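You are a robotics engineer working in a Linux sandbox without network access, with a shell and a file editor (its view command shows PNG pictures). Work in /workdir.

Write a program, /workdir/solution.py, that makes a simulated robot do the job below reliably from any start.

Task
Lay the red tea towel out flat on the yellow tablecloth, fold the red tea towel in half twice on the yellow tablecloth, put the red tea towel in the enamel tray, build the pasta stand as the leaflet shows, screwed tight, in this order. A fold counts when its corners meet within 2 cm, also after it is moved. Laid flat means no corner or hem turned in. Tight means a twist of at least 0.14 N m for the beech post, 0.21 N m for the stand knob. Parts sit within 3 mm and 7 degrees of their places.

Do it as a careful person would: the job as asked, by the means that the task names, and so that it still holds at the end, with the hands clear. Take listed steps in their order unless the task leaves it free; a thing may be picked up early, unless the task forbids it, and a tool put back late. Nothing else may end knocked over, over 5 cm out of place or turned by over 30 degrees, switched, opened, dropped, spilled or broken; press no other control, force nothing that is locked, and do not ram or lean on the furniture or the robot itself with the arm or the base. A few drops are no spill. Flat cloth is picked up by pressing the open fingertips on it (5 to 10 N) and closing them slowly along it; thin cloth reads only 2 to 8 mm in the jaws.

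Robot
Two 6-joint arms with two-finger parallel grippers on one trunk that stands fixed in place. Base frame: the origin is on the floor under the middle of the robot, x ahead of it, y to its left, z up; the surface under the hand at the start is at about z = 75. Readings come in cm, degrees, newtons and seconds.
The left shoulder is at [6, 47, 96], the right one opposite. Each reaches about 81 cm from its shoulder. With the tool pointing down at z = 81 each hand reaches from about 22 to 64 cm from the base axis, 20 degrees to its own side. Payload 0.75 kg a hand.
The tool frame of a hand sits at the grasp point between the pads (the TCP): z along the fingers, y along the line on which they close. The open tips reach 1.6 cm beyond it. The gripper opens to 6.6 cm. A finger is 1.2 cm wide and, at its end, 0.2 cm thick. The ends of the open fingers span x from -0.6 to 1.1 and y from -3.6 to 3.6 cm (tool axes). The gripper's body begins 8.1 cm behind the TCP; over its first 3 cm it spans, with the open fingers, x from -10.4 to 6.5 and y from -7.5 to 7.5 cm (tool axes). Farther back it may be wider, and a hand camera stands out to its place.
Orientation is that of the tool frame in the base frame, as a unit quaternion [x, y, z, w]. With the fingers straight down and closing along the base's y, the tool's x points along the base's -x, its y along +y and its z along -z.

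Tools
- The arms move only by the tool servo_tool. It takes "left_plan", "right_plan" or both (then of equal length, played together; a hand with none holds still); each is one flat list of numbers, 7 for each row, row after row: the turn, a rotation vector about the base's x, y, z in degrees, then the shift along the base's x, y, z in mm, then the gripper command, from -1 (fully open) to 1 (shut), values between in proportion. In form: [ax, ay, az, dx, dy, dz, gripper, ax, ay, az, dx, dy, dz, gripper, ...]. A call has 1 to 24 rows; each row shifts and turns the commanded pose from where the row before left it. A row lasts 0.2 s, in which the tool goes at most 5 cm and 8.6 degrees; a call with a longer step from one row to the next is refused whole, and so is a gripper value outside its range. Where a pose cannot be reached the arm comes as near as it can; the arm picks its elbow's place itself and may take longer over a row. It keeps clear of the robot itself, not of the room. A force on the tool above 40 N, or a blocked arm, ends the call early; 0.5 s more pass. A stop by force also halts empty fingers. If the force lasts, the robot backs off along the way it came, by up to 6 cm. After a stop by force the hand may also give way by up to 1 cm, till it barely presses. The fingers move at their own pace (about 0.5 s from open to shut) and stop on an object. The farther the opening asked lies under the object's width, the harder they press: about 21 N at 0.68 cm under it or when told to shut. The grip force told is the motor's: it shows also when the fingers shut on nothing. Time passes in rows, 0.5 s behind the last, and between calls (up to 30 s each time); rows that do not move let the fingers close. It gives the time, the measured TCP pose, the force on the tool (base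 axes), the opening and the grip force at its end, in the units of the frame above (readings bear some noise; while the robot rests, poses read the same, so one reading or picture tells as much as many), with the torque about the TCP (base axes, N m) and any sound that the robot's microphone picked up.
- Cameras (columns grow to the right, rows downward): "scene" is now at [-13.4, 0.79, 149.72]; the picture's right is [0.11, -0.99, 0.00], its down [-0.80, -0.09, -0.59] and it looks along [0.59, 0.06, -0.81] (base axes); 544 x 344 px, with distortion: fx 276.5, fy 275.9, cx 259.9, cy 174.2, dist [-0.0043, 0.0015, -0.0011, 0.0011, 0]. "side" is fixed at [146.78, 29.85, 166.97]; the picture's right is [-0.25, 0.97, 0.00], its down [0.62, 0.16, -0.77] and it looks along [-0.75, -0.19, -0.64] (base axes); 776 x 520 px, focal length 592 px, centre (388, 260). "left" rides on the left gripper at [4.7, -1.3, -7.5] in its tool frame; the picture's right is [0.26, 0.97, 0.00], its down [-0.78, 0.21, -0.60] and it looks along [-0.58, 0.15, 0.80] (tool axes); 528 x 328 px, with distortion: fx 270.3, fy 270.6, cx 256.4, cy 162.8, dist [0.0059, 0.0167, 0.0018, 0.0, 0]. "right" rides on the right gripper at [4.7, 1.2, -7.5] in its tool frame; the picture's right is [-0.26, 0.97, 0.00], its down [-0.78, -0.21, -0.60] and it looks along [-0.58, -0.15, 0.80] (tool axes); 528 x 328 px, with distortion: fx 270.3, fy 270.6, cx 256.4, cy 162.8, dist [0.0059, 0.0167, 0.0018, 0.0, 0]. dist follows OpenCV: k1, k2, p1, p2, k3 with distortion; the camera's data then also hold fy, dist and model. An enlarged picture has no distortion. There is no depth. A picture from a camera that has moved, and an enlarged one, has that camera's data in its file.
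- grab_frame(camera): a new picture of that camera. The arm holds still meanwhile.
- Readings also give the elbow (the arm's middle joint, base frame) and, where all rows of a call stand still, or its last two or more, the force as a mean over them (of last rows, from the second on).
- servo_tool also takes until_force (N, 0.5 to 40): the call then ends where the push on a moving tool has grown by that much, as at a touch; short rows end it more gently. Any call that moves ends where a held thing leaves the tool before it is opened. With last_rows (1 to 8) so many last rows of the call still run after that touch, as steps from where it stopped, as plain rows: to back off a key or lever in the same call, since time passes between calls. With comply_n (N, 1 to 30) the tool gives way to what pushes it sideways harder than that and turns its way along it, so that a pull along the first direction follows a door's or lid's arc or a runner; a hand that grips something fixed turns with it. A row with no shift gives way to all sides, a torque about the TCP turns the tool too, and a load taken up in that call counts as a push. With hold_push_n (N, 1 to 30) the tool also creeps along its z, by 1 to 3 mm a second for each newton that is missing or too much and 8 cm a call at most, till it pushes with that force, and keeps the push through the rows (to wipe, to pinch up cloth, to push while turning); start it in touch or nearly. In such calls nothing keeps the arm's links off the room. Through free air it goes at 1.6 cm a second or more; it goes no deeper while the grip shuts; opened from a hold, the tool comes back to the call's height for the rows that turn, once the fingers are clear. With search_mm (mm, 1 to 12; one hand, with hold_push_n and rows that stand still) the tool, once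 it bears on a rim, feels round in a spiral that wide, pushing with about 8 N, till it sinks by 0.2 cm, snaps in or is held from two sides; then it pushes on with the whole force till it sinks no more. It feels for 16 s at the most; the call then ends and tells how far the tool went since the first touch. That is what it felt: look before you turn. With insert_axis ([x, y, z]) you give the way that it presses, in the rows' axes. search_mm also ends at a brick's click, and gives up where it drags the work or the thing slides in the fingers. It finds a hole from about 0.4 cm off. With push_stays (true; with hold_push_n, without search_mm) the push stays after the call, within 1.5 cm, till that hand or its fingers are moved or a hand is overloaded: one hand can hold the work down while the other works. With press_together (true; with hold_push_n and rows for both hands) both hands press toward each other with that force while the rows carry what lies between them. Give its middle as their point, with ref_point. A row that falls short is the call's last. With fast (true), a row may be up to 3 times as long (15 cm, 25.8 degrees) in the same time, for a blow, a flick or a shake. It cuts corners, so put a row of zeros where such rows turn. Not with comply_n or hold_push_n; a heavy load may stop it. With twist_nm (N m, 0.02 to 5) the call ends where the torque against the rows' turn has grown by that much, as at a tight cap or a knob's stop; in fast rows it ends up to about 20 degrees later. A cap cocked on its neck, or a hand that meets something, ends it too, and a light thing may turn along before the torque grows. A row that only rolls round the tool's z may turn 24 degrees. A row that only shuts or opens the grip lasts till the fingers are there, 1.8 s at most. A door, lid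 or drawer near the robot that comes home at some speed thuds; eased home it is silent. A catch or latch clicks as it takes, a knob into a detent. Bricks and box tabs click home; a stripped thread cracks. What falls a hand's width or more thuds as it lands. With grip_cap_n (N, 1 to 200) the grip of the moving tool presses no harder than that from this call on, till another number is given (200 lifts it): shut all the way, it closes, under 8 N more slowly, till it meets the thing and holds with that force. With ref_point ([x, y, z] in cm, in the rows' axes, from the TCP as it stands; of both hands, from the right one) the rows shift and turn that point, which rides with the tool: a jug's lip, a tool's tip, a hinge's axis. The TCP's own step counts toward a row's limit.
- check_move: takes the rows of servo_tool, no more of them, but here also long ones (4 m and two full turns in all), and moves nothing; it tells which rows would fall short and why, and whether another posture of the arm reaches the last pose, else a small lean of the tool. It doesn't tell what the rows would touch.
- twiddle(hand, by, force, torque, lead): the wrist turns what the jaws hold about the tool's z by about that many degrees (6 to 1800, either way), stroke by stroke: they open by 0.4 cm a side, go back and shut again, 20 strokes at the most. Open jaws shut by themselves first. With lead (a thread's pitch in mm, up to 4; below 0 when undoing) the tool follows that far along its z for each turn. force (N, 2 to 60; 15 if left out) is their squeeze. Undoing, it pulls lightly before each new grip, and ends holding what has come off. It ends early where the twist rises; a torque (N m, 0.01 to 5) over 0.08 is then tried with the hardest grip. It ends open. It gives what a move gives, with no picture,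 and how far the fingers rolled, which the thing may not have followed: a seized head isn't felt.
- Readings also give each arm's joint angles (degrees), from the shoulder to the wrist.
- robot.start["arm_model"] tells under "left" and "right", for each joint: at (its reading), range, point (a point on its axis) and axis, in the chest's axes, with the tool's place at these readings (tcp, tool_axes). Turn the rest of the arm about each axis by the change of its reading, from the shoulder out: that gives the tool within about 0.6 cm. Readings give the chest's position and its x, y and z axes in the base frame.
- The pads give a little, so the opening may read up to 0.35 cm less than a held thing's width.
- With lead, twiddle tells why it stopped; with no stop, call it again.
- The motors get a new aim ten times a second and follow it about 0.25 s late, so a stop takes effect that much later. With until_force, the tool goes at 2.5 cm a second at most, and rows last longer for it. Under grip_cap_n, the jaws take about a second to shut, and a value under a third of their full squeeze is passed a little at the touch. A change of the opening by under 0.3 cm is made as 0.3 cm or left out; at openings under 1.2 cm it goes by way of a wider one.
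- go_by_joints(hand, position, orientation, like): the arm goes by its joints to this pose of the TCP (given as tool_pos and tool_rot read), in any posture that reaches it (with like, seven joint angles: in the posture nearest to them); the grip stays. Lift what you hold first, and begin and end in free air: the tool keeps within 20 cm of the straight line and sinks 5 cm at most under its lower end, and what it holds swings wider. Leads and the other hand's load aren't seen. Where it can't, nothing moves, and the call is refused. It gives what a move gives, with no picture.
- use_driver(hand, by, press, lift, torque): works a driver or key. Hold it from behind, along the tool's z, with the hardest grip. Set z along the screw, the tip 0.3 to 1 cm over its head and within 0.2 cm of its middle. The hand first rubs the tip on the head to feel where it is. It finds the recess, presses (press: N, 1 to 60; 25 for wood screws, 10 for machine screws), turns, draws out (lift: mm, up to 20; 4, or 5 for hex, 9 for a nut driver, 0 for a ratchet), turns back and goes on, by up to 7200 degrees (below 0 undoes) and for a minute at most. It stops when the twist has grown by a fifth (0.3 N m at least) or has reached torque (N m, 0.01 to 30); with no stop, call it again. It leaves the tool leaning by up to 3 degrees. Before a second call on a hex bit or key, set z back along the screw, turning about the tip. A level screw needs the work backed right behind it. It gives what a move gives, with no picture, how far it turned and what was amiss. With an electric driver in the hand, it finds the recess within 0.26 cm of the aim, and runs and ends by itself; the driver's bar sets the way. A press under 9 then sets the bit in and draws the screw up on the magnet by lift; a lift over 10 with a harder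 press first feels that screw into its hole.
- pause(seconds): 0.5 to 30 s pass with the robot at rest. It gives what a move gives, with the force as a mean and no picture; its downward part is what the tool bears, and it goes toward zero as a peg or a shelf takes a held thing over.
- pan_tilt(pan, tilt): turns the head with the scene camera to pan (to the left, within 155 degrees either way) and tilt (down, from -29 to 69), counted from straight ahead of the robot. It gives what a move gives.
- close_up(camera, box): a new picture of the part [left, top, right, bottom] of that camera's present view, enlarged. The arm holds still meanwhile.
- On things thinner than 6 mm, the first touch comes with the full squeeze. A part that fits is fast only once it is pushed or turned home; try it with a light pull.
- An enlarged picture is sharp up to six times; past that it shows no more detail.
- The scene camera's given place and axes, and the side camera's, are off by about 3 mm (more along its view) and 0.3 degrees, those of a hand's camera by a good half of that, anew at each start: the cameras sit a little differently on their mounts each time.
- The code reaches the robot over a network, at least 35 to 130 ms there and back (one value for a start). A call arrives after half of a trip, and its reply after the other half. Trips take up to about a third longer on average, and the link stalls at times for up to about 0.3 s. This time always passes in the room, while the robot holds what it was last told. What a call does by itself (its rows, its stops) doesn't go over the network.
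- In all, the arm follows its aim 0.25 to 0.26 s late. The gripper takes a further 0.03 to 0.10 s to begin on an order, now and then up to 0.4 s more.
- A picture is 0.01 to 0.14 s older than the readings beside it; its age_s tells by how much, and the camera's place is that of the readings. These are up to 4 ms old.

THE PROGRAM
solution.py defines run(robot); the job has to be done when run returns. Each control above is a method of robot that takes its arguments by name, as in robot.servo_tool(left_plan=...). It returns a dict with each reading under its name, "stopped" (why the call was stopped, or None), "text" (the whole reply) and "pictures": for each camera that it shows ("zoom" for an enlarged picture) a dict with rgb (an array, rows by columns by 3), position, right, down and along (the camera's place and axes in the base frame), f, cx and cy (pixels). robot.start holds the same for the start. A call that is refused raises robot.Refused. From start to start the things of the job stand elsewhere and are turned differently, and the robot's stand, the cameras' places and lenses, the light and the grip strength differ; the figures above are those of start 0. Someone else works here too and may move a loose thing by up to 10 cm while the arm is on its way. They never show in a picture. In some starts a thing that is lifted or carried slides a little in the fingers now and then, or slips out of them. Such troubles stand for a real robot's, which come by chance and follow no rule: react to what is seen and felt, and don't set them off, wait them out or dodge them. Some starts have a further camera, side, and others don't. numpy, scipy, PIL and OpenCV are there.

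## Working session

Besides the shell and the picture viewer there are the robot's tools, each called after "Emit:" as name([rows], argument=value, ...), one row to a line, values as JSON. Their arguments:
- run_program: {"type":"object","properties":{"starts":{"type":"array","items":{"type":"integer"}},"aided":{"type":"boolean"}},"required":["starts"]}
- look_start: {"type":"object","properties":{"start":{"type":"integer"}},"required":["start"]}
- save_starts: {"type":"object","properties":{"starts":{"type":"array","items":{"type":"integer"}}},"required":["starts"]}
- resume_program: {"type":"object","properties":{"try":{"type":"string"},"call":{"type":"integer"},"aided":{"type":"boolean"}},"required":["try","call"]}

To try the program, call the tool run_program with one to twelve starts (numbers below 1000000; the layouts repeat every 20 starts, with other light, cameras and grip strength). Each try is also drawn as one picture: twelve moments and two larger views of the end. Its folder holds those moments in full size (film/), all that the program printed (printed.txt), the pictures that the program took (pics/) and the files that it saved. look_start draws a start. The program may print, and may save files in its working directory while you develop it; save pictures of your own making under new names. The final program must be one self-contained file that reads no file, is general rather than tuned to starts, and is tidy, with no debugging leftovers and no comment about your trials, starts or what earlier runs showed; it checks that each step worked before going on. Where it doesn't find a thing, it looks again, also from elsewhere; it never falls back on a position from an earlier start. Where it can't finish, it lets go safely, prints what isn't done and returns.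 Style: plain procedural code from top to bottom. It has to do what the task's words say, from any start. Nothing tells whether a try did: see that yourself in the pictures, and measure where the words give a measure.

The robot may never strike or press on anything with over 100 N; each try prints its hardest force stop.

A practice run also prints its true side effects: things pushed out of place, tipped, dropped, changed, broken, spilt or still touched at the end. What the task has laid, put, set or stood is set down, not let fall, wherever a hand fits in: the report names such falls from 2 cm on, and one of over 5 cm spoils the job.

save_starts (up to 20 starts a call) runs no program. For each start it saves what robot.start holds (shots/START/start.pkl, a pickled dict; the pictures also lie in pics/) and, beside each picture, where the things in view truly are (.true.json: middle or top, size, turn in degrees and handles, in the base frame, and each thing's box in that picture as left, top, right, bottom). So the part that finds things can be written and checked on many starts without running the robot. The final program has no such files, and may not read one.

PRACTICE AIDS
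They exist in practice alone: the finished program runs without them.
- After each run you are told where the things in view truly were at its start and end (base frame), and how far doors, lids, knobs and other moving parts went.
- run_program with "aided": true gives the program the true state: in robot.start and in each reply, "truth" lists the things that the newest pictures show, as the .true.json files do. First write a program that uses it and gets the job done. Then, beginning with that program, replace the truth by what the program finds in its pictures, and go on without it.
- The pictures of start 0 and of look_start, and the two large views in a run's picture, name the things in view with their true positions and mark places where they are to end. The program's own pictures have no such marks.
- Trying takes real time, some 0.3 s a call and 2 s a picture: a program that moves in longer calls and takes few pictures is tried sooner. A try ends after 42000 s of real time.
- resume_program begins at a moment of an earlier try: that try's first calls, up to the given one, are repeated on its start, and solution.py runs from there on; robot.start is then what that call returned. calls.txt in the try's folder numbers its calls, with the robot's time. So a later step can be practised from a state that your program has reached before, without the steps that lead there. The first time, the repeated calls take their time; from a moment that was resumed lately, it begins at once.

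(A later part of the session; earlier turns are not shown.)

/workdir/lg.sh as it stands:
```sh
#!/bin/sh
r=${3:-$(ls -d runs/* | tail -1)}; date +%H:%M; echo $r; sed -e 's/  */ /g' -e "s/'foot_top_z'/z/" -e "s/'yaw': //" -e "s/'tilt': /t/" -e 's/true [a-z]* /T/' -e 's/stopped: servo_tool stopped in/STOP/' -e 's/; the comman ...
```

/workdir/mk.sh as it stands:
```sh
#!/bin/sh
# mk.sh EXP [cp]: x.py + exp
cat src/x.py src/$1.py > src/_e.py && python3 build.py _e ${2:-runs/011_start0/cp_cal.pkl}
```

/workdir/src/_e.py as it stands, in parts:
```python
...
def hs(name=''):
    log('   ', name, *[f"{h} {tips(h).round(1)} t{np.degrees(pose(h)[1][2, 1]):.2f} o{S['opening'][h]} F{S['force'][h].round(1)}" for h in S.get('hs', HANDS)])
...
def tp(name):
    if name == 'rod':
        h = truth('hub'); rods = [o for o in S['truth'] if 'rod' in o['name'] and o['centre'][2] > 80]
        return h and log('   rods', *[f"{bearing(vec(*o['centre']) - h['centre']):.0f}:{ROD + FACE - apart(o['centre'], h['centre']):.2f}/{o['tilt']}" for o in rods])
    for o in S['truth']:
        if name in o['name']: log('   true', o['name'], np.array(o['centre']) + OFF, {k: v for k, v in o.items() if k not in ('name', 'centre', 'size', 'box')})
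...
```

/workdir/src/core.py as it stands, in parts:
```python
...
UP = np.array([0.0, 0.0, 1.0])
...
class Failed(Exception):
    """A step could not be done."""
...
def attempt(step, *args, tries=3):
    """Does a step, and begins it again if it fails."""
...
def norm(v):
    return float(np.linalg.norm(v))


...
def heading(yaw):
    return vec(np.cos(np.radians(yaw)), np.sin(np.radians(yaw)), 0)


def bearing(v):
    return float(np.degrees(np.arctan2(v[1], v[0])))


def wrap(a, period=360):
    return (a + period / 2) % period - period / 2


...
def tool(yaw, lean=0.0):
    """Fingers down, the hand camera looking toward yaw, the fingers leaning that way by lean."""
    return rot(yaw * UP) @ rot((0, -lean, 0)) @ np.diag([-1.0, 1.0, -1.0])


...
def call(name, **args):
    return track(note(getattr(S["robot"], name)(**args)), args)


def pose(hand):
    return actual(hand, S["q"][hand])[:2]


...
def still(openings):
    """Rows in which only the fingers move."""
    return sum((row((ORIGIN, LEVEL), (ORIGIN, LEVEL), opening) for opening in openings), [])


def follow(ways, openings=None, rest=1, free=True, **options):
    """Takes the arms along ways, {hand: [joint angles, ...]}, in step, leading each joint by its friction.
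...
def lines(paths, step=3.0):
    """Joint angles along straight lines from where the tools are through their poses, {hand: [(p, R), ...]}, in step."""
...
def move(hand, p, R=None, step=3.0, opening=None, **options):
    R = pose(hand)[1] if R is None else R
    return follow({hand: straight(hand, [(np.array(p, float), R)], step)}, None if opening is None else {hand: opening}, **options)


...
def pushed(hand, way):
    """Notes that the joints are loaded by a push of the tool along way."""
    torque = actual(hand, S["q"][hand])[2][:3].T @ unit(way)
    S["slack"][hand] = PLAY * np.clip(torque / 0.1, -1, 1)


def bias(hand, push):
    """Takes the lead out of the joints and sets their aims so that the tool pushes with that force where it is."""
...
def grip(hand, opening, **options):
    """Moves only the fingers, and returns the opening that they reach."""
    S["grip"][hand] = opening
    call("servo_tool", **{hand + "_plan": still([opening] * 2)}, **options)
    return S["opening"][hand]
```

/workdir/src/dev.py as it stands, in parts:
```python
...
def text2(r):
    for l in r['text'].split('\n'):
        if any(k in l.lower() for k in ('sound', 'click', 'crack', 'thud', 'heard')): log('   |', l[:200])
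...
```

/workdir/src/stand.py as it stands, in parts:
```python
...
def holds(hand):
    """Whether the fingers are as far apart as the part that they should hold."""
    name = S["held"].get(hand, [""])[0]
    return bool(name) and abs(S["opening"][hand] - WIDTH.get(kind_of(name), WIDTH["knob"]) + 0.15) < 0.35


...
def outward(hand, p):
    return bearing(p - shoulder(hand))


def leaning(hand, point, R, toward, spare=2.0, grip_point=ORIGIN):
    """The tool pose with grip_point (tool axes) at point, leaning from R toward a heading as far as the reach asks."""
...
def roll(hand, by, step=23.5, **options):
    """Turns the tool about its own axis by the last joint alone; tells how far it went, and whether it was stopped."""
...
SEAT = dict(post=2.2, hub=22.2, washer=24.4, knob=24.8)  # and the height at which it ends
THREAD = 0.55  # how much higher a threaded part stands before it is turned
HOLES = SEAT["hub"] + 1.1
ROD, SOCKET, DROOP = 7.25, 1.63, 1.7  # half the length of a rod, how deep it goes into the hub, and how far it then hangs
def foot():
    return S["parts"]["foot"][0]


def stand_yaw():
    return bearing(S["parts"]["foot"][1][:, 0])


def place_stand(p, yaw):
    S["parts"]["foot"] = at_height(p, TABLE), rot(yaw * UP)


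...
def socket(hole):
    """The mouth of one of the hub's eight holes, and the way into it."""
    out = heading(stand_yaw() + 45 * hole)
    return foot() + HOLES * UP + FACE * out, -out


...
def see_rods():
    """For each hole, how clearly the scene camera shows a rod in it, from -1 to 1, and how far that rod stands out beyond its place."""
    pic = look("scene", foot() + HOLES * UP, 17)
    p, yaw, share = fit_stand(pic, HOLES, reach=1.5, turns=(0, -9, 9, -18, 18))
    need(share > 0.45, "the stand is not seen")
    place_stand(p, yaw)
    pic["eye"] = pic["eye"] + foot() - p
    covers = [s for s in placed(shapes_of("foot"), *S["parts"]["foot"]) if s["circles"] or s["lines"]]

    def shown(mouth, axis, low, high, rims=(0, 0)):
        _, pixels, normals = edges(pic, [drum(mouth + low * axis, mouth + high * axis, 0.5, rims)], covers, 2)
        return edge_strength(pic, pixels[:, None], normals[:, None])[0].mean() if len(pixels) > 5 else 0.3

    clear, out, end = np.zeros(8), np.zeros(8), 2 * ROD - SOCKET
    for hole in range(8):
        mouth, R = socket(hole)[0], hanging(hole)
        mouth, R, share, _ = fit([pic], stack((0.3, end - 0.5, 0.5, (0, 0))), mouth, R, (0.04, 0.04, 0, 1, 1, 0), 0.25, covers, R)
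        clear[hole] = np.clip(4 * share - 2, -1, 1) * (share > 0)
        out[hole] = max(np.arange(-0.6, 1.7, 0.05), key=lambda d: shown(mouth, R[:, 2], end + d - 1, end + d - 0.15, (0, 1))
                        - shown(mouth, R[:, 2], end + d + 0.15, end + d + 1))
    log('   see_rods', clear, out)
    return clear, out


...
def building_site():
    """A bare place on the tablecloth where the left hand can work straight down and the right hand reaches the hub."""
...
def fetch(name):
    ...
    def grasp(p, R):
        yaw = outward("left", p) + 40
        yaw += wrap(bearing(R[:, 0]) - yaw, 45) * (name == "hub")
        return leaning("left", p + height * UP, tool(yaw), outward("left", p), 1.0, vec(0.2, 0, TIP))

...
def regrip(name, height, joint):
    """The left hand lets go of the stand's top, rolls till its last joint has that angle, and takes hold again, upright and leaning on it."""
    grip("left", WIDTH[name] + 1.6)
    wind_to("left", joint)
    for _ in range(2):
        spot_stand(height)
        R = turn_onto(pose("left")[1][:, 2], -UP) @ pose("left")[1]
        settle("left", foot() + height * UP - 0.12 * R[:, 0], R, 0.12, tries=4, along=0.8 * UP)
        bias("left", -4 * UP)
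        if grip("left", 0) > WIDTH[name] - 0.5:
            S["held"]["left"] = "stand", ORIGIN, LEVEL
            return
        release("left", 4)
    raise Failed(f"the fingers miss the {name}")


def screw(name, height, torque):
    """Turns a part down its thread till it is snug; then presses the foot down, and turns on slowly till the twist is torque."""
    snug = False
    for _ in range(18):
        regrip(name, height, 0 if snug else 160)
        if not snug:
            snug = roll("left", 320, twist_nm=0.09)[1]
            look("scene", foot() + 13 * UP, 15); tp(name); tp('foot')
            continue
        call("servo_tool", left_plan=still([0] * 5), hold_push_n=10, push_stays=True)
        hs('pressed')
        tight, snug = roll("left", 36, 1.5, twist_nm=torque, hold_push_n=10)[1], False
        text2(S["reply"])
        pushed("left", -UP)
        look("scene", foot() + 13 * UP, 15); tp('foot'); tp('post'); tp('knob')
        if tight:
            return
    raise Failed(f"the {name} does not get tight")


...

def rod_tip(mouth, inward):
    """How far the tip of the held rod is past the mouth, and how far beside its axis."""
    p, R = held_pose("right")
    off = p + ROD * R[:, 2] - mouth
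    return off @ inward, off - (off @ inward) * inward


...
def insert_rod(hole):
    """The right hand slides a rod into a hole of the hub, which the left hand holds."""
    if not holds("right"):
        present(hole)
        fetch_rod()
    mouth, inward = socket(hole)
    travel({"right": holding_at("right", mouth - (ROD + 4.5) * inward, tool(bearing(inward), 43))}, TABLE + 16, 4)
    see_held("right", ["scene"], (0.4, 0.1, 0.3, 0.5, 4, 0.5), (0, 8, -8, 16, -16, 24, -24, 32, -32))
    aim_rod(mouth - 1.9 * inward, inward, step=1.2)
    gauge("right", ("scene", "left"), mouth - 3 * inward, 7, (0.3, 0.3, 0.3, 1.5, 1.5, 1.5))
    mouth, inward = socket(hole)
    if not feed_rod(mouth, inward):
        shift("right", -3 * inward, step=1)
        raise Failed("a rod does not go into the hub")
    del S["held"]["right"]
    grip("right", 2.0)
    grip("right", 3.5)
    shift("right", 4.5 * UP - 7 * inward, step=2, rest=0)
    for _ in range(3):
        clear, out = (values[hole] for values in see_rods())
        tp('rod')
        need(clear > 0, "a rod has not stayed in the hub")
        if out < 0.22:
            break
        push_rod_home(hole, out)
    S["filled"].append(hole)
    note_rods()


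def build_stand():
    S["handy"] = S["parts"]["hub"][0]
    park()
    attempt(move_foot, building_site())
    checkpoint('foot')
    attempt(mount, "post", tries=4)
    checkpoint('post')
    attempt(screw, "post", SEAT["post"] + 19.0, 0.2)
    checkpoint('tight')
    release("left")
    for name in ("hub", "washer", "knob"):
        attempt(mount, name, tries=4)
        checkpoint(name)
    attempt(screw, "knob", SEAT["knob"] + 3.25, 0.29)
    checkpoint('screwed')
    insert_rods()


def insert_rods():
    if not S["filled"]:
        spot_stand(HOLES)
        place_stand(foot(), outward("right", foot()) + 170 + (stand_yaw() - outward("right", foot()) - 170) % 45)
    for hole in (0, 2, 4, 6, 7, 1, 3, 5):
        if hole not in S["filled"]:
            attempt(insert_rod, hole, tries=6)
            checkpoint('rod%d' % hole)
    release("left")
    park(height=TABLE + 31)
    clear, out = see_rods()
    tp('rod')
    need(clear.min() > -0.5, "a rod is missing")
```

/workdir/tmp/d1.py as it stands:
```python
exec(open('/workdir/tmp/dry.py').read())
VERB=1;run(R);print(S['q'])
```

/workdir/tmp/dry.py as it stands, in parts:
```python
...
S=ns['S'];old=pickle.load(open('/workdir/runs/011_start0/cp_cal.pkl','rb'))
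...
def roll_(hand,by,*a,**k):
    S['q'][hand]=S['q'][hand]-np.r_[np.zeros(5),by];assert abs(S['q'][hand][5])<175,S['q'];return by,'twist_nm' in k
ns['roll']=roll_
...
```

```bash
cd /workdir && python3 - <<'E'
s=open('src/stand.py').read()
a=s.index('def screw(');b=s.index('def rod_tip(')
s=s[:a]+'''def screw(name, height, push):
    """Turns a part down its thread till it is snug; then presses the foot down and turns on slowly till the twist is well over what is asked."""
    snug, spare = False, 0.08
    for _ in range(18):
        regrip(name, height, 0 if snug else 160)
        if not snug:
            snug = roll("left", 320, twist_nm=0.09)[1]
            continue
        call("servo_tool", left_plan=still([0] * 5), hold_push_n=push, push_stays=True)
        hs('pressed')
        tight = roll("left", 36, 1.5, twist_nm=TIGHT[name] * (1.1 + 3.5 * spare), hold_push_n=push)[1]
        text2(S["reply"])
        pushed("left", -UP)
        tp(name)
        if tight:
            return
        snug, spare = False, spare / 2
    raise Failed(f"the {name} does not get tight")


def present(hole):
    """The left hand lifts the stand by its knob and turns it till the hole faces the right arm; it keeps hold, its camera beside that hole."""
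    way = outward("right", S["site"])
    for _ in range(5):
        by = min(wrap(way - bearing(socket(hole)[1]) - 168) + 168, 280)
        joint = wrap(S["q"]["left"][5] + way + 55 - bearing(-pose("left")[1][:, 0]) - 90) + 90
        regrip("knob", SEAT["knob"] + 3.0, min(joint, 168) - by * (by > 12))
        p, back = pose("left")[0], S["site"] - foot()
        back *= min(1, 4 / norm(back))
        if by > 12 or norm(back) > 2.5:
            bias("left", 9 * UP)
            follow(lines({"left": [(p + 1.2 * UP + share * back, pose("left")[1]) for share in (0.2, 1)]}, 0.9), free=False)
            hs('lifted')
            place_stand(foot() + back, stand_yaw() - roll("left", -by * (by > 12), 15, twist_nm=0.12)[0])
            move("left", p + back - 0.1 * UP, step=0.4, free=False)
            bias("left", -4 * UP)
            hs('lowered')
        clear = see_rods()[0]
        steps = max(range(-3, 5), key=lambda k: clear[(np.array(S["filled"], int) + k) % 8].sum() - 0.4 * abs(k))
        place_stand(foot(), stand_yaw() + 45 * steps)
        if abs(wrap(way - bearing(socket(hole)[1]))) < 13 and holds("left"):
            return
    raise Failed("the stand does not turn")


'''+s[b:]
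s=s.replace('''THREAD = 0.55 ''','''TIGHT = dict(post=0.14, knob=0.21)  # N m
THREAD = 0.55 ''')
s=s.replace('''        bias("left", -4 * UP)
        if grip("left", 0)''','''        bias("left", 2 * heading(outward("left", foot())) - 4 * UP)
        if grip("left", 0)''')
s=s.replace('attempt(screw, "post", SEAT["post"] + 19.0, 0.2)','attempt(screw, "post", SEAT["post"] + 19.0, 5)').replace('attempt(screw, "knob", SEAT["knob"] + 3.25, 0.29)','attempt(screw, "knob", SEAT["knob"] + 3.25, 10)')
s=s.replace('''    attempt(move_foot, building_site())
''','''    S["site"] = building_site()
    attempt(move_foot, S["site"])
''')
s=s.replace('''        place_stand(foot(), outward("right", foot()) + 170 + (stand_yaw() - outward("right", foot()) - 170) % 45)
    for hole in (0, 2, 4, 6, 7, 1, 3, 5):''','''        last = outward("right", S["site"]) + 190
        place_stand(foot(), last - (last - stand_yaw()) % 45)
    for hole in (0, 6, 4, 2, 1, 7, 5, 3):''')
s=s.replace('''np.zeros(8), np.zeros(8), 2 * ROD - SOCKET
''','''np.zeros(8), np.zeros(8), 2 * ROD - SOCKET + 0.15
''').replace("if out < 0.22:","if out < 0.2:")
s=s.replace('''        return leaning("left", p + height * UP, tool(yaw)''','''        return leaning("left", p + (height - 0.15 * (name == "washer")) * UP, tool(yaw)''')
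open('src/stand.py','w').write(s)
E
sed -i "s/assert abs(S\['q'\]\[hand\]\[5\])<175,S\['q'\];/assert abs(S['q'][hand][5])<175,S['q'];print('roll',round(by),S['q'][hand][5].round());/" tmp/dry.py
./mk.sh s10 runs/038_start0/cp_towel.pkl && python3 tmp/d1.py 2>&1 | cut -c1-150 | grep -v "^travel\|^shift" | head -40; cat src/e9.py src/e12.py src/e16.py src/e18.py src/e20.py
```

```text
call 13
move_foot left 19 maxstep 4.0 lo [36. 20. 64.  3. 23. -4.] hi [ 45.  50. 114.   3.  44.  -2.] [43.  20.5 81. ]
rise right 6 maxstep 3.0 lo [ 35.  53.  43.  -5.  66. 126.] hi [ 35.  58.  49.  -5.  77. 127.] [ 56.2 -12.9  85.4]
roll 320 -160.0
roll 36 -36.0
roll 320 -160.0
roll 36 -36.0
roll -21 150.0
present left 5 maxstep 1.0 lo [ 35.  18.  69.   2.  90. 150.] hi [ 35.  18.  71.   2.  92. 150.] [ 43.1  20.3 101.1]
Traceback (most recent call last):
  File "/workdir/tmp/d1.py", line 2, in <module>
    VERB=1;run(R);print(S['q'])
           ~~~^^^
  File "s", line 1925, in run
  File "s", line 1810, in build_stand
  File "s", line 1820, in insert_rods
  File "s", line 38, in attempt
  File "s", line 1768, in insert_rod
  File "s", line 1694, in present
ZeroDivisionError: float division by zero

def run(robot):
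    fresh(robot)
    m = tw('start'); tray = tray_in(m['pic']); S['tray'] = tray
    Y = 13.2
    move_tray(tray, (vec(tray[0][0], Y + 37.5 + 12, TABLE), 0))
    goal = rectangle(vec(43.5, Y + 13.5, TABLE), 0, TOWEL)
    pull_corner(matched(m['corners'], goal), goal, 0); aside()
    c = matched(tw('nr')['corners'], goal)
    v = unit(c[3] - c[0]); u = np.cross(v, UP); yaw = bearing(v)
    pinch(dict(right=(c[0] + 1.8 * u + 1.0 * v, yaw), left=(c[3] + 1.8 * u - 2.5 * v, yaw))); hs('pinched')
    span = apart(tips('left'), tips('right'))
    def edge(x, h, y=Y + 2.5): return (vec(x, y, 0), h, 90), (vec(x, y + span, 0), h, 90)
    both([((tips('right'), 2, yaw), (tips('left'), 2, yaw)), edge(34, 14), edge(34, 28), edge(30, 36.5)], 3.5); hs('hang'); tw('hang', 1)
    both([edge(*s) for s in ((37, 36.5), (43, 36.5), (46, 36), (45.9, 35.5), (45, 30), (42, 24), (38, 18), (34, 12.5), (30, 8), (28, 4), (28, 3))], 14, fast=True)
    hs('laid'); let_go('left'); aside(); tw('laid', 1); checkpoint('laid')
    t = tc(); u = unit(at_height(t[1] - t[0], 0)); v = np.cross(UP, u); yaw = bearing(u)
    pinch(dict(left=(t[1] - 1.3 * u + 1.8 * v, yaw))); hs('pinched')
    span = 37.5 - 4.05 - 1.3 - 0.7
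    r, l = tips('right'), tips('left')
    def turned(x, h, a, s=span, dx=0): return (vec(x + dx, Y + 4, 0), h + abs(dx) * 0 + 2.5 * (h > 20), 90 - a), (vec(x, Y + 4, 0) + s * heading(a), h, a)
    both([((r, 4, 90), (l, 2, yaw)), turned(27, 14, 0, span - 3), turned(28, 26, 15), turned(34, 26, 45), turned(42, 26, 70), turned(48, 25, 90)], 3); hs('hang2'); tw('hang2', 1)
    both([turned(48, 22.5, 90), turned(43, 18, 90, dx=-1), turned(35, 10, 90, dx=-2), turned(27.5, 2.5, 90, dx=-2.7)]); hs('down2'); tw('down2', 1)
    let_go('left', 'right'); aside('right'); aside()
    m = tw('flat', 1); checkpoint('flat')

def run(robot):
    again(robot, 31); Y = 13.2
    span = apart(tips('left'), tips('right')) + 0.8
    def edge(x, h, y=2.0, dx=0, dh=0): return (vec(x, Y + y, 0), h, 90), (vec(x + dx, Y + y + span, 0), h + dh, 90)
    path = ((25, 37.5, 0), (35, 37.5, 1.2), (45, 37.5, 2.4), (50, 37.2, 3), (50, 34.5, 3), (47, 27, 3), (43, 20, 3), (38, 14, 3), (34, 9, 3), (31, 5, 2.5), (29, 3.5, 2.5), (28.9, 3.5, 2.5))
    both([edge(*path[0], dx=-1)], 1.5); call('pause', seconds=1.0); hs('start')
    both([edge(*s, dx=-1) for s in path[1:]], 14.5, fast=True)
    let_go('left', 'right'); aside('right'); aside(); tw('laid', 1); checkpoint('laid')
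    if truth('tea towel')['lies_open'] < 0.93: return
    t = tc(); far = (t[1] + t[2]) / 2; u = heading(bearing(t[2] - t[1]) - 90)
    if far[0] < 61.5:
        slide(far - 3 * u, vec(62.5 - 3, Y + 13.8, 0), bearing(u), -bearing(u)); aside(); tw('flat', 1)
    checkpoint('flat')
    c = tc(); v = unit(at_height(c[3] - c[0], 0)); u = np.cross(v, UP); yaw = bearing(v)
    if not pinch(dict(right=(c[0] + INSET * u + 1.0 * v, yaw), left=(c[3] + INSET * u - 1.5 * v, yaw))): return hs('empty')
    hs('pinched')
    span = apart(tips('left'), tips('right')); inset = (tips('right') - c[0]) @ v
    if not both([((tips('right'), 2, yaw), (tips('left'), 2, yaw)), edge(27.5, 12, 1.5), edge(27, 23.5, 1.5), edge(27, 18, 1.5), edge(28, 15, 1.5)]): return hs('lost')
    hs('back'); tw('back', 1); checkpoint('back')
    t = tc(); v = unit(at_height(t[2] - t[1], 0)); u = np.cross(v, UP); yaw = bearing(v)
    o = (t[1] + t[2]) / 2 - (27.1 / 2 - inset) * v
    def over(d, h): return (o - d * u, h, yaw), (o - d * u + span * v, h, yaw)
    both([over(13, 12), over(8.5, 8), over(BITE, 3.5)], 2); both([over(BITE, 3)], 1); hs('over'); tw('over', 1)
    let_go('left', 'right'); aside('right'); aside(); m = tw('fold1', 1); checkpoint('fold1')
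    c = matched(m['corners'], rectangle(m['corners'].mean(0), 0, (19, 27)))
    v = unit(c[2] + c[3] - c[0] - c[1])
    a, b = 0.45 * c[0] + 0.55 * c[1], 0.45 * c[3] + 0.55 * c[2]
    w = norm(b - a); mid = (a + b) / 2
    drag(a + INSET * v, v, [(mid + d * v, z) for d, z in ((-6, 5), (-1, 8), (4, 7), (w / 2 - BITE, 3.5))]); aside()
    tw('fold2', 1); checkpoint('fold2')

def held(point, h, yaw, lean, toward=90):
    R = rot(lean * heading(toward - 90)) @ tool(yaw)
    return at_height(point, TABLE + h) - R @ FINGERTIP, R
def go(*steps, step=2.5, **o): return carry({hand: [s[k] for s in steps] for k, hand in enumerate(('right', 'left'))}, step, **o)
def fold1(bias=0.0, taut=0.7):
    c = tc(); v = unit(at_height(c[2] - c[1], 0)); u = np.cross(v, UP); yaw = bearing(v)
    mid = (c[1] + c[2]) / 2 - (18.85 + bias) * u
    out = places(see_towel()['outline']); line = (out[abs((out - mid) @ u) < 3] - mid) @ v
    a, b = mid + (line[line < 0].max() + 1.3) * v, mid + (line[line > 0].min() - 1.3) * v
    log(a, b)
    if not pinch(dict(right=(a, yaw - 12), left=(b, yaw)), OPEN): return hs('empty'), tw('empty', 1)
    hs('pinched'); tw('pinched')
    r, l = tips('right'), tips('left'); span = apart(r, l) + taut; l = r + span * unit(l - r)
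    if not both([((r, 2, yaw - 12), (l, 2, yaw)), ((r, 22, yaw), (l, 21, yaw))], 3): return hs('lost')
    hs('up'); tw('up', 1)
    def bar(x, y, h, a, lean): return held(vec(x, y, 0), h, a, lean, 76), held(vec(x, y, 0) + span * heading(a), h + 0.5 * (lean / 70) ** 2, a, 12 * (1 - a / 90), 90)
    if not go(bar(33, 18, 22, 60, 45), bar(28, 23, 22, 35, 55), bar(25.5, 30.3, 21, 10, 75)): return hs('lost')
    go(bar(25.5, 30.3, 20, 10, 75), step=1); hs('turned'); tw('turned', 1)
    go(bar(25.5, 25, 16, 9, 62), bar(25.5, 20, 10, 6, 48), bar(25.5, 16.5, 5.5, 2, 35), bar(25.5, 15, 3.2, 0, 28), step=14, fast=True); hs('down'); tw('down', 1)
    let_go('left', 'right', width=3); aside(*HANDS); tw('fold1', 1); checkpoint('fold1')
    return True
def fold2(taut=0.8):
    c = tc()
    u = unit(at_height(c[2] + c[3] - c[1] - c[0], 0)); v = np.cross(UP, u); yaw = bearing(v)
    mid = (c[1] + c[2]) / 2
    m = see_towel(); out = places(m['outline']); line = out[abs((out - mid) @ u) < 1.5]
    a, b = mid + (((line - mid) @ v).min() + 0.9) * v, mid + (((line - mid) @ v).max() - 2.8) * v
    log(mid, a, b)
    if not pinch(dict(right=(a, yaw - 10)), OPEN): return hs('empty')
    hs('pinchedr'); tw('pinchedr', 1)
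    if not pinch(dict(left=(b, yaw)), 5): return hs('empty')
    hs('pinched2'); tw('pinched2', 1)
    r, l = tips('right'), tips('left'); l = l + taut * v
    def at(dx, h, dr=0): return (r + dx * u, h + dr, yaw), (l + dx * u, h, yaw)
    if not both([at(0, 2), at(4, 15, 1.5)], 2.5): return hs('lost')
    hs('up2'); tw('up2', 1)
    both([at(4, 13), at(1, 10.5, -.5), at(-3.5, 7, -.5), at(-7.5, 4.2, -.7), at(-10, 3, -.7)], 2.5); hs('down2'); tw('down2', 1)
    let_go('left', 'right', width=3.5); aside(*HANDS); tw('fold2', 1); checkpoint('fold2')
def run(robot):
    again(robot, 51); tw('flat')
    fold1() is True and fold2()

def held(point, h, yaw, lean, toward=90):
    R = rot(lean * heading(toward - 90)) @ tool(yaw)
    return at_height(point, TABLE + h) - R @ FINGERTIP, R
def go(*steps, step=2.5, **o): return carry({hand: [s[k] for s in steps] for k, hand in enumerate(('right', 'left'))}, step, **o)
def fold1(bias=0.0, taut=0.7):
    c = tc(); v = unit(at_height(c[2] - c[1], 0)); u = np.cross(v, UP); yaw = bearing(v)
    mid = (c[1] + c[2]) / 2 - (18.85 + bias) * u
    out = places(see_towel()['outline']); line = (out[abs((out - mid) @ u) < 3] - mid) @ v
    a, b = mid + (line[line < 0].max() + 1.3) * v, mid + (line[line > 0].min() - 1.3) * v
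    log(a, b)
    if not pinch(dict(right=(a, yaw - 12), left=(b, yaw)), OPEN): return hs('empty'), tw('empty', 1)
    hs('pinched'); tw('pinched')
    r, l = tips('right'), tips('left'); span = apart(r, l) + taut; l = r + span * unit(l - r)
    if not both([((r, 2, yaw - 12), (l, 2, yaw)), ((r, 22, yaw), (l, 21, yaw))], 3): return hs('lost')
    hs('up'); tw('up', 1)
    def bar(x, y, h, a, lean): return held(vec(x, y, 0), h, a, lean, 76), held(vec(x, y, 0) + span * heading(a), h + 0.5 * (lean / 70) ** 2, a, 12 * (1 - a / 90), 90)
    if not go(bar(33, 18, 22, 60, 45), bar(28, 23, 22, 35, 55), bar(25.5, 30.3, 21, 10, 75)): return hs('lost')
    go(bar(25.5, 30.3, 20, 10, 75), step=1); hs('turned'); tw('turned', 1)
    go(bar(25.5, 25, 16, 9, 62), bar(25.5, 20, 10, 6, 48), bar(25.5, 16.5, 5.5, 2, 35), bar(25.5, 15, 3.2, 0, 28), step=14, fast=True); hs('down'); tw('down', 1)
    let_go('left', 'right', width=3); aside(*HANDS); tw('fold1', 1); checkpoint('fold1')
    return True
def fold2(taut=0.8):
    c = tc()
    u = unit(at_height(c[2] + c[3] - c[1] - c[0], 0)); v = np.cross(UP, u); yaw = bearing(v)
    mid = c.mean(0)
    m = see_towel(); out = places(m['outline']); line = out[abs((out - mid) @ u) < 1.5]
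    a, b = mid + (((line - mid) @ v).min() + 1.2) * v, mid + (((line - mid) @ v).max() - 2.3) * v
    log(mid, a, b)
    if not pinch(dict(right=(a, yaw - 10)), OPEN): return hs('empty')
    hs('pinchedr'); sv('pinchedr')
    r = tips('right')
    for h, d in ((5, 0.6), (9, 2.4)):
        if not carry({'right': [fingertips('right', r + d * v, h, yaw)]}): return hs('lost')
        hs('fin'); tw('fin', 1)
    checkpoint('fin')
    hover(dict(left=(b, yaw)), OPEN); sv('hover'); bear(['left'], 5, [OPEN] * 4); bear(['left'], 5, [4, 1.5, 0, 0], stays=False)
    hs('pinched2'); tw('pinched2', 1)
    l = tips('left') + taut * v
    def at(dx, h, dr=0): return (r + dx * u, h + dr, yaw), (l + dx * u, h, yaw)
    if not both([((r + 2 * v, 9, yaw), (l, 2, yaw)), at(0, 10), at(0, 15, 0.5)], 2.5): return hs('lost')
    hs('up2'); tw('up2', 1)
    both([at(9, 15, 0.5)], 2); call('pause', seconds=0.6)
    both([at(3, 13), at(-3, 8.5, -.5), at(-8, 4.5, -.7), at(-10, 3, -.7)], 14, fast=True); hs('down2'); tw('down2', 1)
    let_go('left', 'right', width=3.5); aside(*HANDS); tw('fold2', 1); checkpoint('fold2')
def run(robot):
    again(robot, 51); log('wall', time.time()); tw('flat')
    fold1() is True and fold2()
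    log('wall', time.time())

def fold2(drop=4.8, short=5.0):
    t = tc(); m = see_towel(); out = places(m['outline'])
    u = unit(at_height(t[2] + t[3] - t[1] - t[0], 0)); v = np.cross(UP, u); yaw = bearing(v)
    o = (t[0] + t[1]) / 2; side = (out[abs((out - o) @ u - 4) < 2] - o) @ v
    a, b = o + (side.min() + 2.8) * v, o - 2.0 * v
    a, b = (p + (((out[abs((out - p) @ v) < 1] - p) @ u).min() - 0.2) * u for p in (a, b)); log(a, b)
    if not gather(dict(right=(a, u), left=(b, u)), 2, 5.7, 0.5): return hs('empty')
    hs('pinched2'); tw('pinched2', 1)
    r, l = tips('right'), tips('left'); span = apart(r, l) + 0.4; inset = (o - l) @ v
    def bar(x, y, h, a=90): return (vec(x, y, 0), h, a), (vec(x, y, 0) + span * heading(a), h, a)
    Y = 15.5
    if not both([((r, 2, yaw), (l, 2, yaw)), bar(31, Y, 12), bar(28, Y, 21), bar(20.5, Y, 25)], 3): return hs('lost')
    call('pause', seconds=0.7); hs('hang2'); tw('hang2', 1)
    both([bar(20.5, Y, 19.5)], 1.5); hs('gap'); tw('gap', 1)
    both([bar(x, Y, h) for x, h in ((27, 19), (33, 17), (39, 13.5), (44, 10.5))], 3); hs('half2'); tw('half2', 1); checkpoint('half2')
    t = tc(); k = (t[2] + t[3]) / 2; m = see_towel(); out = places(m['outline'])
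    near = out[(out[:, 0] < k[0] + 2) & (out[:, 1] < k[1] - 2) & (out[:, 1] > k[1] - 15)]; a = 90 - np.degrees(np.arctan(np.polyfit(near[:, 1], near[:, 0], 1)[0])); log('a', a)
    a = np.clip(a, 82, 98); w = heading(a); n = heading(a - 90); o = k - (inset + span) * w
    def over(d, h): p = o + d * n; return bar(p[0], p[1], h, a)
    both([over(13, 10.8), over(10, 10), over(8, 8.7), over(6.3, 7), over(short, drop)], 2); both([over(short, drop)], 1); hs('over2'); tw('over2', 1)
    let_go(*HANDS); rise(HANDS, TABLE + 10); aside(*HANDS); tw('fold2', 1); checkpoint('fold2')
def run(robot):
    again(robot, 90); tw('fold1'); t = tc()
    stroke(t[3] + vec(-3, -12, 0), t[2] - t[3]); tw('s1'); t = tc()
    stroke(t[0] + vec(3.5, -3.5, 0), t[1] - t[0] - vec(0.3, 0, 0)); aside('left'); tw('s2', 1); checkpoint('s2')
    fold2()
```

```bash
cd /workdir && sed -i 's|back \*= min(1, 4 / norm(back))|back *= 4 / max(norm(back), 4)|' src/stand.py && ./mk.sh s10 runs/038_start0/cp_towel.pkl && python3 tmp/d1.py 2>&1 | cut -c1-150 | grep  "^roll\|Err\|Fail\|again" | tr '\n' ';'; cat tmp/v.py; ls runs/037_start0 | tr '\n' ' '; ./lg.sh 'bear' 200 runs/037_start0; python3 tmp/v.py 4 400 '*_s.pkl' runs/037_start0
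```

```text
call 13
roll 320 -160.0;roll 36 -36.0;roll 320 -160.0;roll 36 -36.0;roll -21 150.0;roll -90 150.0;roll -90 150.0;roll -90 150.0;roll -45 150.0;roll -90 150.0;roll -90 150.0;roll -90 150.0;import sys;sys.path.insert(0,'/workdir/tmp')
from u import *
# v.py COLS W [pattern] [run]: kept pictures of the last run
run=sys.argv[4] if len(sys.argv)>4 else sorted(glob.glob('/workdir/runs/*'))[-1]
pats=(sys.argv[3] if len(sys.argv)>3 else '*').split(',')
fs=sorted({f for p in pats for f in glob.glob(f'{run}/pic_{p}.pkl')})
ims=[]
for f in fs:
    p=pickle.load(open(f,'rb'));W=int(sys.argv[2])
    im=p['rgb'] if isinstance(p,dict) else p
    im=cv2.resize(im,(W,int(im.shape[0]*W/im.shape[1])),interpolation=cv2.INTER_AREA if W<im.shape[1] else cv2.INTER_LINEAR)
    cv2.putText(im,os.path.basename(f)[4:-4],(3,14),0,.5,(0,0,255),1,cv2.LINE_AA);ims.append(im)
show(ims,int(sys.argv[1]))
calls.txt cp_fold2.pkl cp_half2.pkl cp_s2.pkl film film.png log.txt pic_0091_fold1.pkl pic_0098_s1.pkl pic_0105_s2.pkl pic_0106_s2_s.pkl pic_0113_pinched2.pkl pic_0114_pinched2_s.pkl pic_0117_hang2.pkl pic_0118_hang2_s.pkl pic_0120_gap.pkl pic_0121_gap_s.pkl pic_0123_half2.pkl pic_0124_half2_s.pkl pic_0128_over2.pkl pic_0129_over2_s.pkl pic_0133_fold2.pkl pic_0134_fold2_s.pkl pics printed.txt solution.py 13:10
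runs/037_start0
163#91 fold1 (array([24.2, 29.8, 75.2, 23.5, 31. , 75.1, 51.2, 30.8, 75.1, 50.8, 32.6, 75.9]), 0.52, 77.1) seen [50.8 32.4 23.8 30.6 24.4 13.2 52. 14.2] 490.12
173#96 stroked left [49.2 18.7 75.2] t0.08 o0.0 F[-6.8 6.4 7.5] right [25.9 -12.6 91.6] t0.12 o2.99 F[3.5 6.2 -0.8]
174#98 s1 (array([26.4, 29.8, 75.2, 25.8, 30.8, 75.1, 53.7, 28.4, 75.1, 53.7, 30. , 76.2]), 0.52, 77.0) seen [53.8 30. 26.2 30.6 25.4 13.2 53.4 12.] 513.0
182#102 stroked left [29.5 26.6 75.1] t0.06 o0.0 F[3.6 -7.9 8.3] right [25.9 -12.6 91.6] t0.12 o2.99 F[3.3 5.8 0.5]
186#105 s2 (array([26.1, 30.2, 75.3, 25.7, 31. , 75.1, 53.7, 28.4, 75.1, 53.7, 30. , 76.2]), 0.51, 77.1) seen [53.8 30. 26. 30.8 25.2 13.4 53.2 12.] 514.28
186#106 checkpoint s2
186#107 [24.22 16.13 75.2] [25.24 28.68 75.2]
198#112 pinched2 left [30.1 28.6 75.1] t-0.62 o0.43 F[-6.5 2.7 7.4] right [29.3 16.6 75.6] t-1.48 o0.4 F[-6.3 -10.5 8.8]
198#113 pinched2 (array([29.9, 31. , 76.7, 30.1, 30.2, 76.4, 52.8, 28.8, 75.1, 52.6, 30.4, 76.2]), 0.43, 78.4) seen [52.6 12.6 52.8 30.2 38.8 30. 40.4 17.8] 167.76
203#116 hang2 left [21.4 27.9 100.5] t-1.20 o0.43 F[3.6 -4. 0.7] right [21.3 16. 98.6] t-6.59 o0.32 F[-0.4 -1.4 -3.9]
203#117 hang2 (array([21.1, 30.4, 101.9, 21.3, 29.6, 101.7, 22.3, 31.2, 77.6, 23.5, 33.2, 78.2]), 0.08, 103.7) seen [36.4 42. 22.6 30.2 24.6 18. 40.8 31.] 288.0
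205#119 gap left [20.5 27.8 94.2] t0.19 o0.43 F[1.1 -2.2 3.4] right [20.3 15.3 94.1] t-5.63 o0.32 F[1.6 8.8 1.2]
205#120 gap (array([20.3, 30.4, 95.7, 20.5, 29.6, 95.5, 21.2, 29.8, 71.2, 22.1, 31.8, 74.8]), 0.09, 97.5) seen [33. 35. 25.8 34.2 22.2 15. 32.6 24.4] 144.56
208#122 half2 left [43.7 27.7 84.5] t1.37 o0.43 F[-6. -0.2 2.3] right [43.6 15.1 86.] t-21.15 o0.32 F[1.9 5.3 1.5]
208#123 half2 (array([43.4, 30. , 85.9, 43.6, 29.2, 85.6, 27.3, 28.4, 75.3, 29. , 31.4, 75.2]), 0.32, 88.3) seen [29.4 31.2 29.2 13.2 50.6 14.8 53.4 30.6] 437.68
208#124 checkpoint half2
208#125 a 99.01
213#127 over2 left [33.1 28.9 79.5] t0.63 o0.43 F[-0.5 -3.3 -4.6] right [34.8 16.1 79.1] t-17.00 o0.32 F[-6.3 -8.2 1.8]
213#128 over2 (array([32.4, 31. , 81. , 32.7, 30.4, 80.7, 26.4, 28. , 75.3, 27.5, 31.2, 75.3]), 0.26, 82.8) seen [42. 18.2 41.4 31.2 27.8 31. 30.6 12.8] 197.24
221#133 fold2 (array([29.2, 31. , 75.4, 28.2, 29.6, 75.6, 26.4, 28. , 75.4, 27.5, 31.2, 75.1]), 0.27, 78.2) seen [43.6 14.2 41.6 32.6 27.8 30.8 30.4 12.8] 279.76
221#134 checkpoint fold2Traceback (most recent call last):
  File "/workdir/tmp/v.py", line 13, in <module>
    show(ims,int(sys.argv[1]))
    ~~~~^^^^^^^^^^^^^^^^^^^^^^
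  File "/workdir/tmp/u.py", line 30, in show
    H=max(i.shape[0] for i in ims);W=max(i.shape[1] for i in ims)
ValueError: max() iterable argument is empty
```

View /workdir/tmp/m.png

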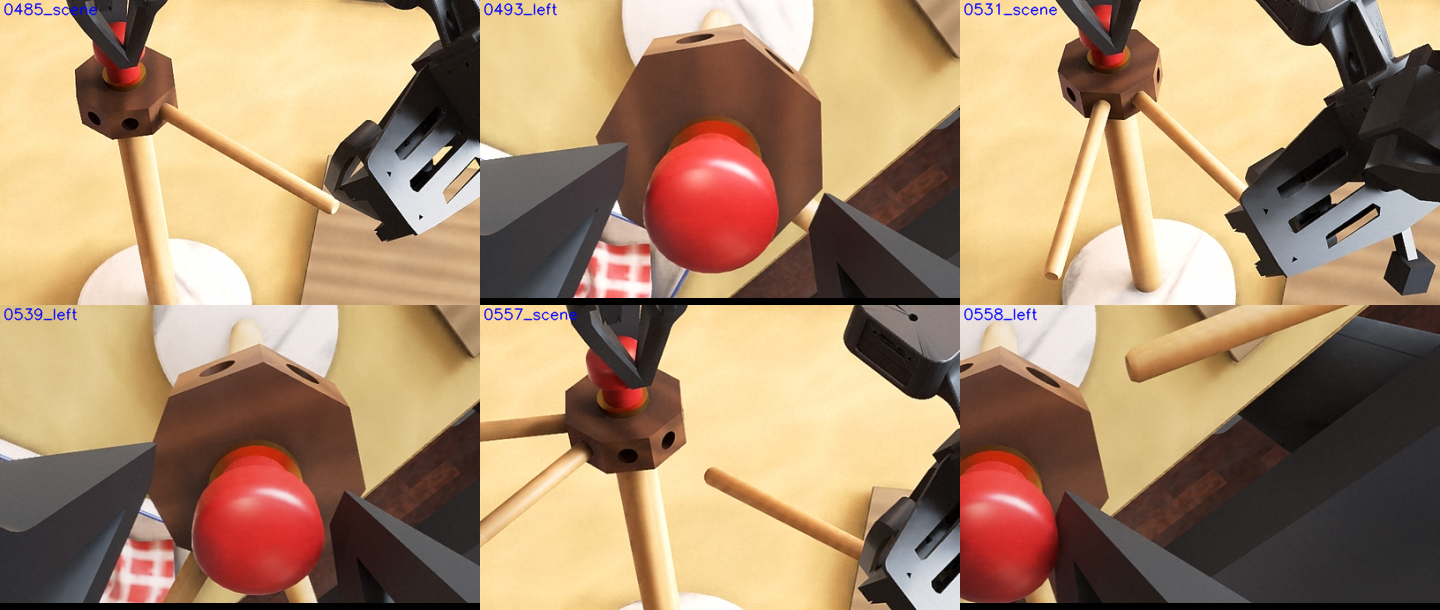

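```bash
cd /workdir && python3 tmp/v.py 4 400 '0091*,0114*,0118*,0121*,0124*,0129*,0133*,0134*' runs/037_start0
```

```text
(no output)
```

View /workdir/tmp/m.png

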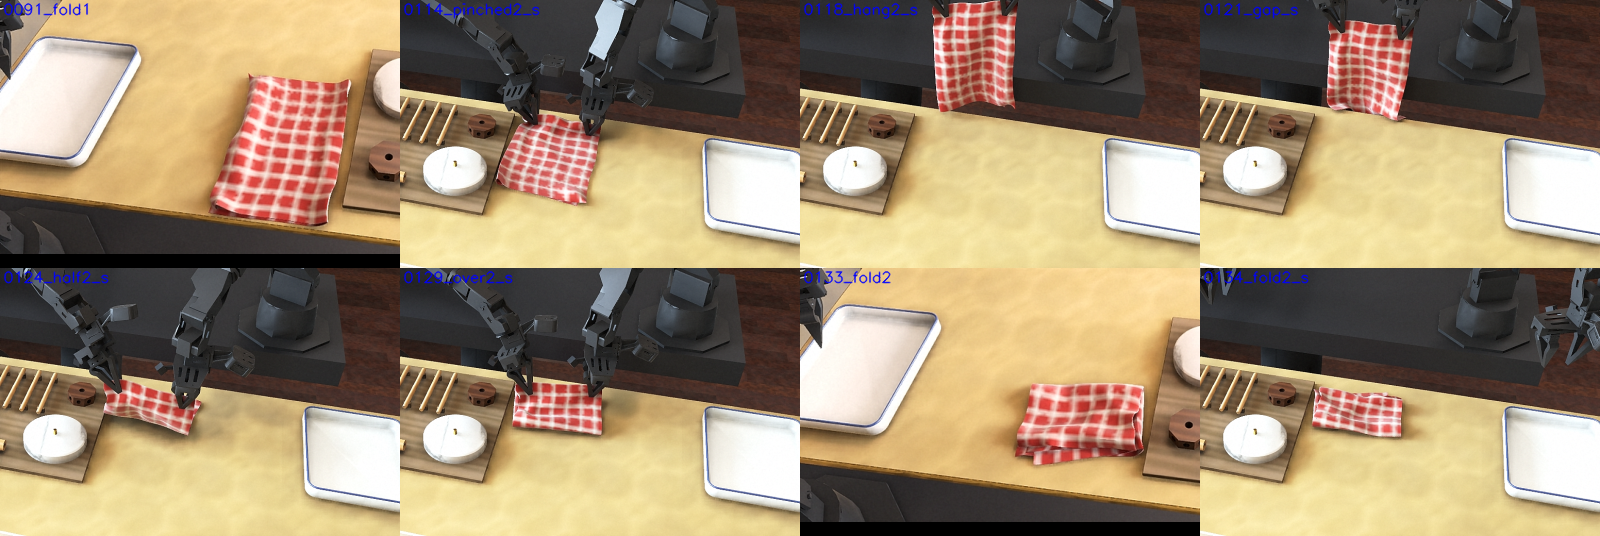

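```bash
cd /workdir && for r in 025 026 027 028 029 030 031 032 033; do echo == $r; grep -a "flat \|up (\|fold1 (\|pinched left\|pinched (" runs/${r}_start0/log.txt | sed -e 's/array//; s/  */ /g; s/seen.*//' | cut -c1-150; done; ls runs/028_start0 runs/022_start0| grep pic_ | tr '\n' ' '
```

```text
== 025
[100#52 1] flat (([24.2, 13.8, 75.1, 61.9, 12.8, 75.1, 61.4, 40.8, 75.1, 24.6, 41.4, 75.9]), 1.0, 76.5) 
[137#70 93] pinched left [40.8 38.8 75.1] o0.54 F[ 0.6 0.5 10. ] right [42.1 14.6 75.6] o0.36 F[-3.1 -4.6 10. ]
[137#71 94] pinched (([25.8, 13. , 75.1, 59.3, 14. , 75.1, 56.8, 41.8, 75.1, 24.1, 40.8, 75.6]), 0.91, 77.6) 
[140#74 107] up (([43.3, 15.6, 75.2, 46.1, 15.8, 75.1, 45.9, 41.2, 78.4, 41.4, 43. , 77.1]), 0.13, 95.6) 
[162#89 172] fold1 (([24.2, 29.8, 75.2, 23.5, 31. , 75.1, 51.2, 30.8, 75.1, 50.8, 32.6, 75.9]), 0.52, 77.1) 
== 026
[100#52 1] flat (([24.2, 13.8, 75.1, 61.9, 12.8, 75.1, 61.4, 40.8, 75.1, 24.6, 41.4, 75.9]), 1.0, 76.5) 
[119#58 77] pinched left [42. 39. 75.1] o0.4 F[1.7 0.8 9.4] right [42.9 14.2 75.7] o0.4 F[-4.5 -7. 9.4]
[119#59 79] pinched (([27.3, 11.8, 75.1, 60.2, 13. , 75.1, 59.7, 41.2, 75.1, 22.8, 39.2, 75.7]), 0.94, 76.9) 
== 027
[100#52 1] flat (([24.2, 13.8, 75.1, 61.9, 12.8, 75.1, 61.4, 40.8, 75.1, 24.6, 41.4, 75.9]), 1.0, 76.5) 
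== 028
[100#52 1] flat (([24.2, 13.8, 75.1, 61.9, 12.8, 75.1, 61.4, 40.8, 75.1, 24.6, 41.4, 75.9]), 1.0, 76.5) 
[120#59 86] pinched left [42.6 38.4 75.1] o0.43 F[0.7 0.3 9.2] right [43.3 15.2 75.7] o0.4 F[-4.6 -5.8 9.9]
[120#60 87] pinched (([27.1, 13.2, 75.1, 59.6, 13.2, 75.1, 58.4, 41.2, 75.1, 25.6, 41. , 75.7]), 0.89, 77.7) 
[123#62 103] up (([44.3, 15.2, 77.8, 44. , 14.4, 78. , 44.6, 41.6, 79.2, 44. , 42.6, 78.9]), 0.09, 97.4) 
[147#77 176] fold1 (([22.9, 30.4, 75.2, 23.2, 30.6, 75.1, 49.2, 28.8, 75.1, 50.6, 31.8, 75.6]), 0.52, 76.9) 
== 029
[100#52 1] flat (([24.2, 13.8, 75.1, 61.9, 12.8, 75.1, 61.4, 40.8, 75.1, 24.6, 41.4, 75.9]), 1.0, 76.5) 
[120#59 77] pinched left [42.6 38.4 75.1] o0.5 F[1.2 0.5 9.3] right [43.4 15.5 75.7] o0.25 F[-3.2 -4.2 9.2]
[120#60 78] pinched (([27.7, 11.8, 75.1, 59.9, 13.2, 75.1, 58.9, 41.2, 75.1, 22.8, 39. , 75.8]), 0.92, 76.9) 
== 030
[100#52 1] flat (([24.2, 13.8, 75.1, 61.9, 12.8, 75.1, 61.4, 40.8, 75.1, 24.6, 41.4, 75.9]), 1.0, 76.5) 
== 031
[100#52 1] flat (([24.2, 13.8, 75.1, 61.9, 12.8, 75.1, 61.4, 40.8, 75.1, 24.6, 41.4, 75.9]), 1.0, 76.5) 
[121#62 95] pinched left [42.7 38.5 75.1] t-0.27 o0.29 F[-3.4 0.2 12. ] right [43.8 14.4 75.7] t0.01 o0.72 F[-0.6 -3.9 12. ]
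[121#63 96] pinched (([28.4, 13.2, 75.1, 60.9, 13. , 75.1, 60.1, 41.2, 75.1, 27.9, 41. , 75.7]), 0.87, 77.1) 
[124#65 112] up (([45.3, 16. , 78.6, 43.7, 13.6, 77.7, 45. , 40.4, 76.9, 45. , 43.2, 81. ]), 0.1, 97.3) 
[139#76 174] fold1 (([25.1, 30.6, 75.3, 23.1, 31.4, 75.4, 50.7, 33.2, 75.1, 52.9, 30.2, 75.8]), 0.55, 76.9) 
== 032
[100#52 1] flat (([24.2, 13.8, 75.1, 61.9, 12.8, 75.1, 61.4, 40.8, 75.1, 24.6, 41.4, 75.9]), 1.0, 76.5) 
[120#64 83] pinched left [43.3 38.1 75.2] t-0.18 o0.32 F[-1.7 0.4 6.9] right [44.8 14.6 75.8] t-1.94 o0.25 F[-4. -4.7 4.9]
[120#65 84] pinched (([28.2, 13.4, 75.1, 61.7, 15.2, 75.1, 55.9, 42.4, 75.1, 27.9, 41.4, 75.6]), 0.83, 77.9) 
[123#67 97] up (([45.4, 15.6, 78.6, 45.5, 15.8, 78.2, 45. , 42.2, 81.2, 44.3, 43. , 80.6]), 0.11, 97.2) 
[137#78 147] fold1 (([24.4, 29.8, 75.2, 25. , 29.4, 75.1, 52.9, 28.8, 75.1, 51.9, 30.8, 75.8]), 0.51, 78.7) 
== 033
[100#52 1] flat (([24.2, 13.8, 75.1, 61.9, 12.8, 75.1, 61.4, 40.8, 75.1, 24.6, 41.4, 75.9]), 1.0, 76.5) 
[123#64 113] pinched left [43. 38.3 75.2] t0.40 o1.15 F[0.2 0.2 8.2] right [44.6 14.1 75.8] t-0.95 o0.65 F[13.4 10.4 9.3]
[123#65 115] pinched (([27.8, 13.2, 75.1, 61.9, 15. , 75.1, 55.9, 42.4, 75.1, 27.7, 41. , 75.6]), 0.87, 77.4) 
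[126#67 138] up (([45.4, 16. , 77.8, 44. , 13.4, 77.3, 45.6, 40.4, 77.8, 44.5, 43.4, 80.9]), 0.11, 97.4) 
[141#78 201] fold1 (([24.2, 29.2, 75.3, 22. , 29.8, 75.2, 49.9, 32.2, 75.1, 52. , 30. , 75.7]), 0.55, 76.9) 
pic_0040_laid.pkl pic_0041_laid_s.pkl pic_0050_flat.pkl pic_0051_flat_s.pkl pic_0060_back.pkl pic_0061_back_s.pkl pic_0064_over.pkl pic_0065_over_s.pkl pic_0072_fold1.pkl pic_0073_fold1_s.pkl pic_0083_fold2.pkl pic_0084_fold2_s.pkl pic_0052_flat.pkl pic_0060_pinched.pkl pic_0062_up.pkl pic_0063_up_s.pkl pic_0066_turned.pkl pic_0067_turned_s.pkl pic_0069_down.pkl pic_0070_down_s.pkl pic_0077_fold1.pkl pic_0078_fold1_s.pkl pic_0086_pinched2.pkl pic_0087_pinched2_s.pkl pic_0089_up2.pkl pic_0090_up2_s.pkl pic_0092_down2.pkl pic_0093_down2_s.pkl pic_0100_fold2.pkl pic_0101_fold2_s.pkl 
```

```bash
cd /workdir && python3 tmp/v.py 3 540 '0052*,0060*,0063*,0067*,0070*,0077*' runs/028_start0
```

```text
(no output)
```

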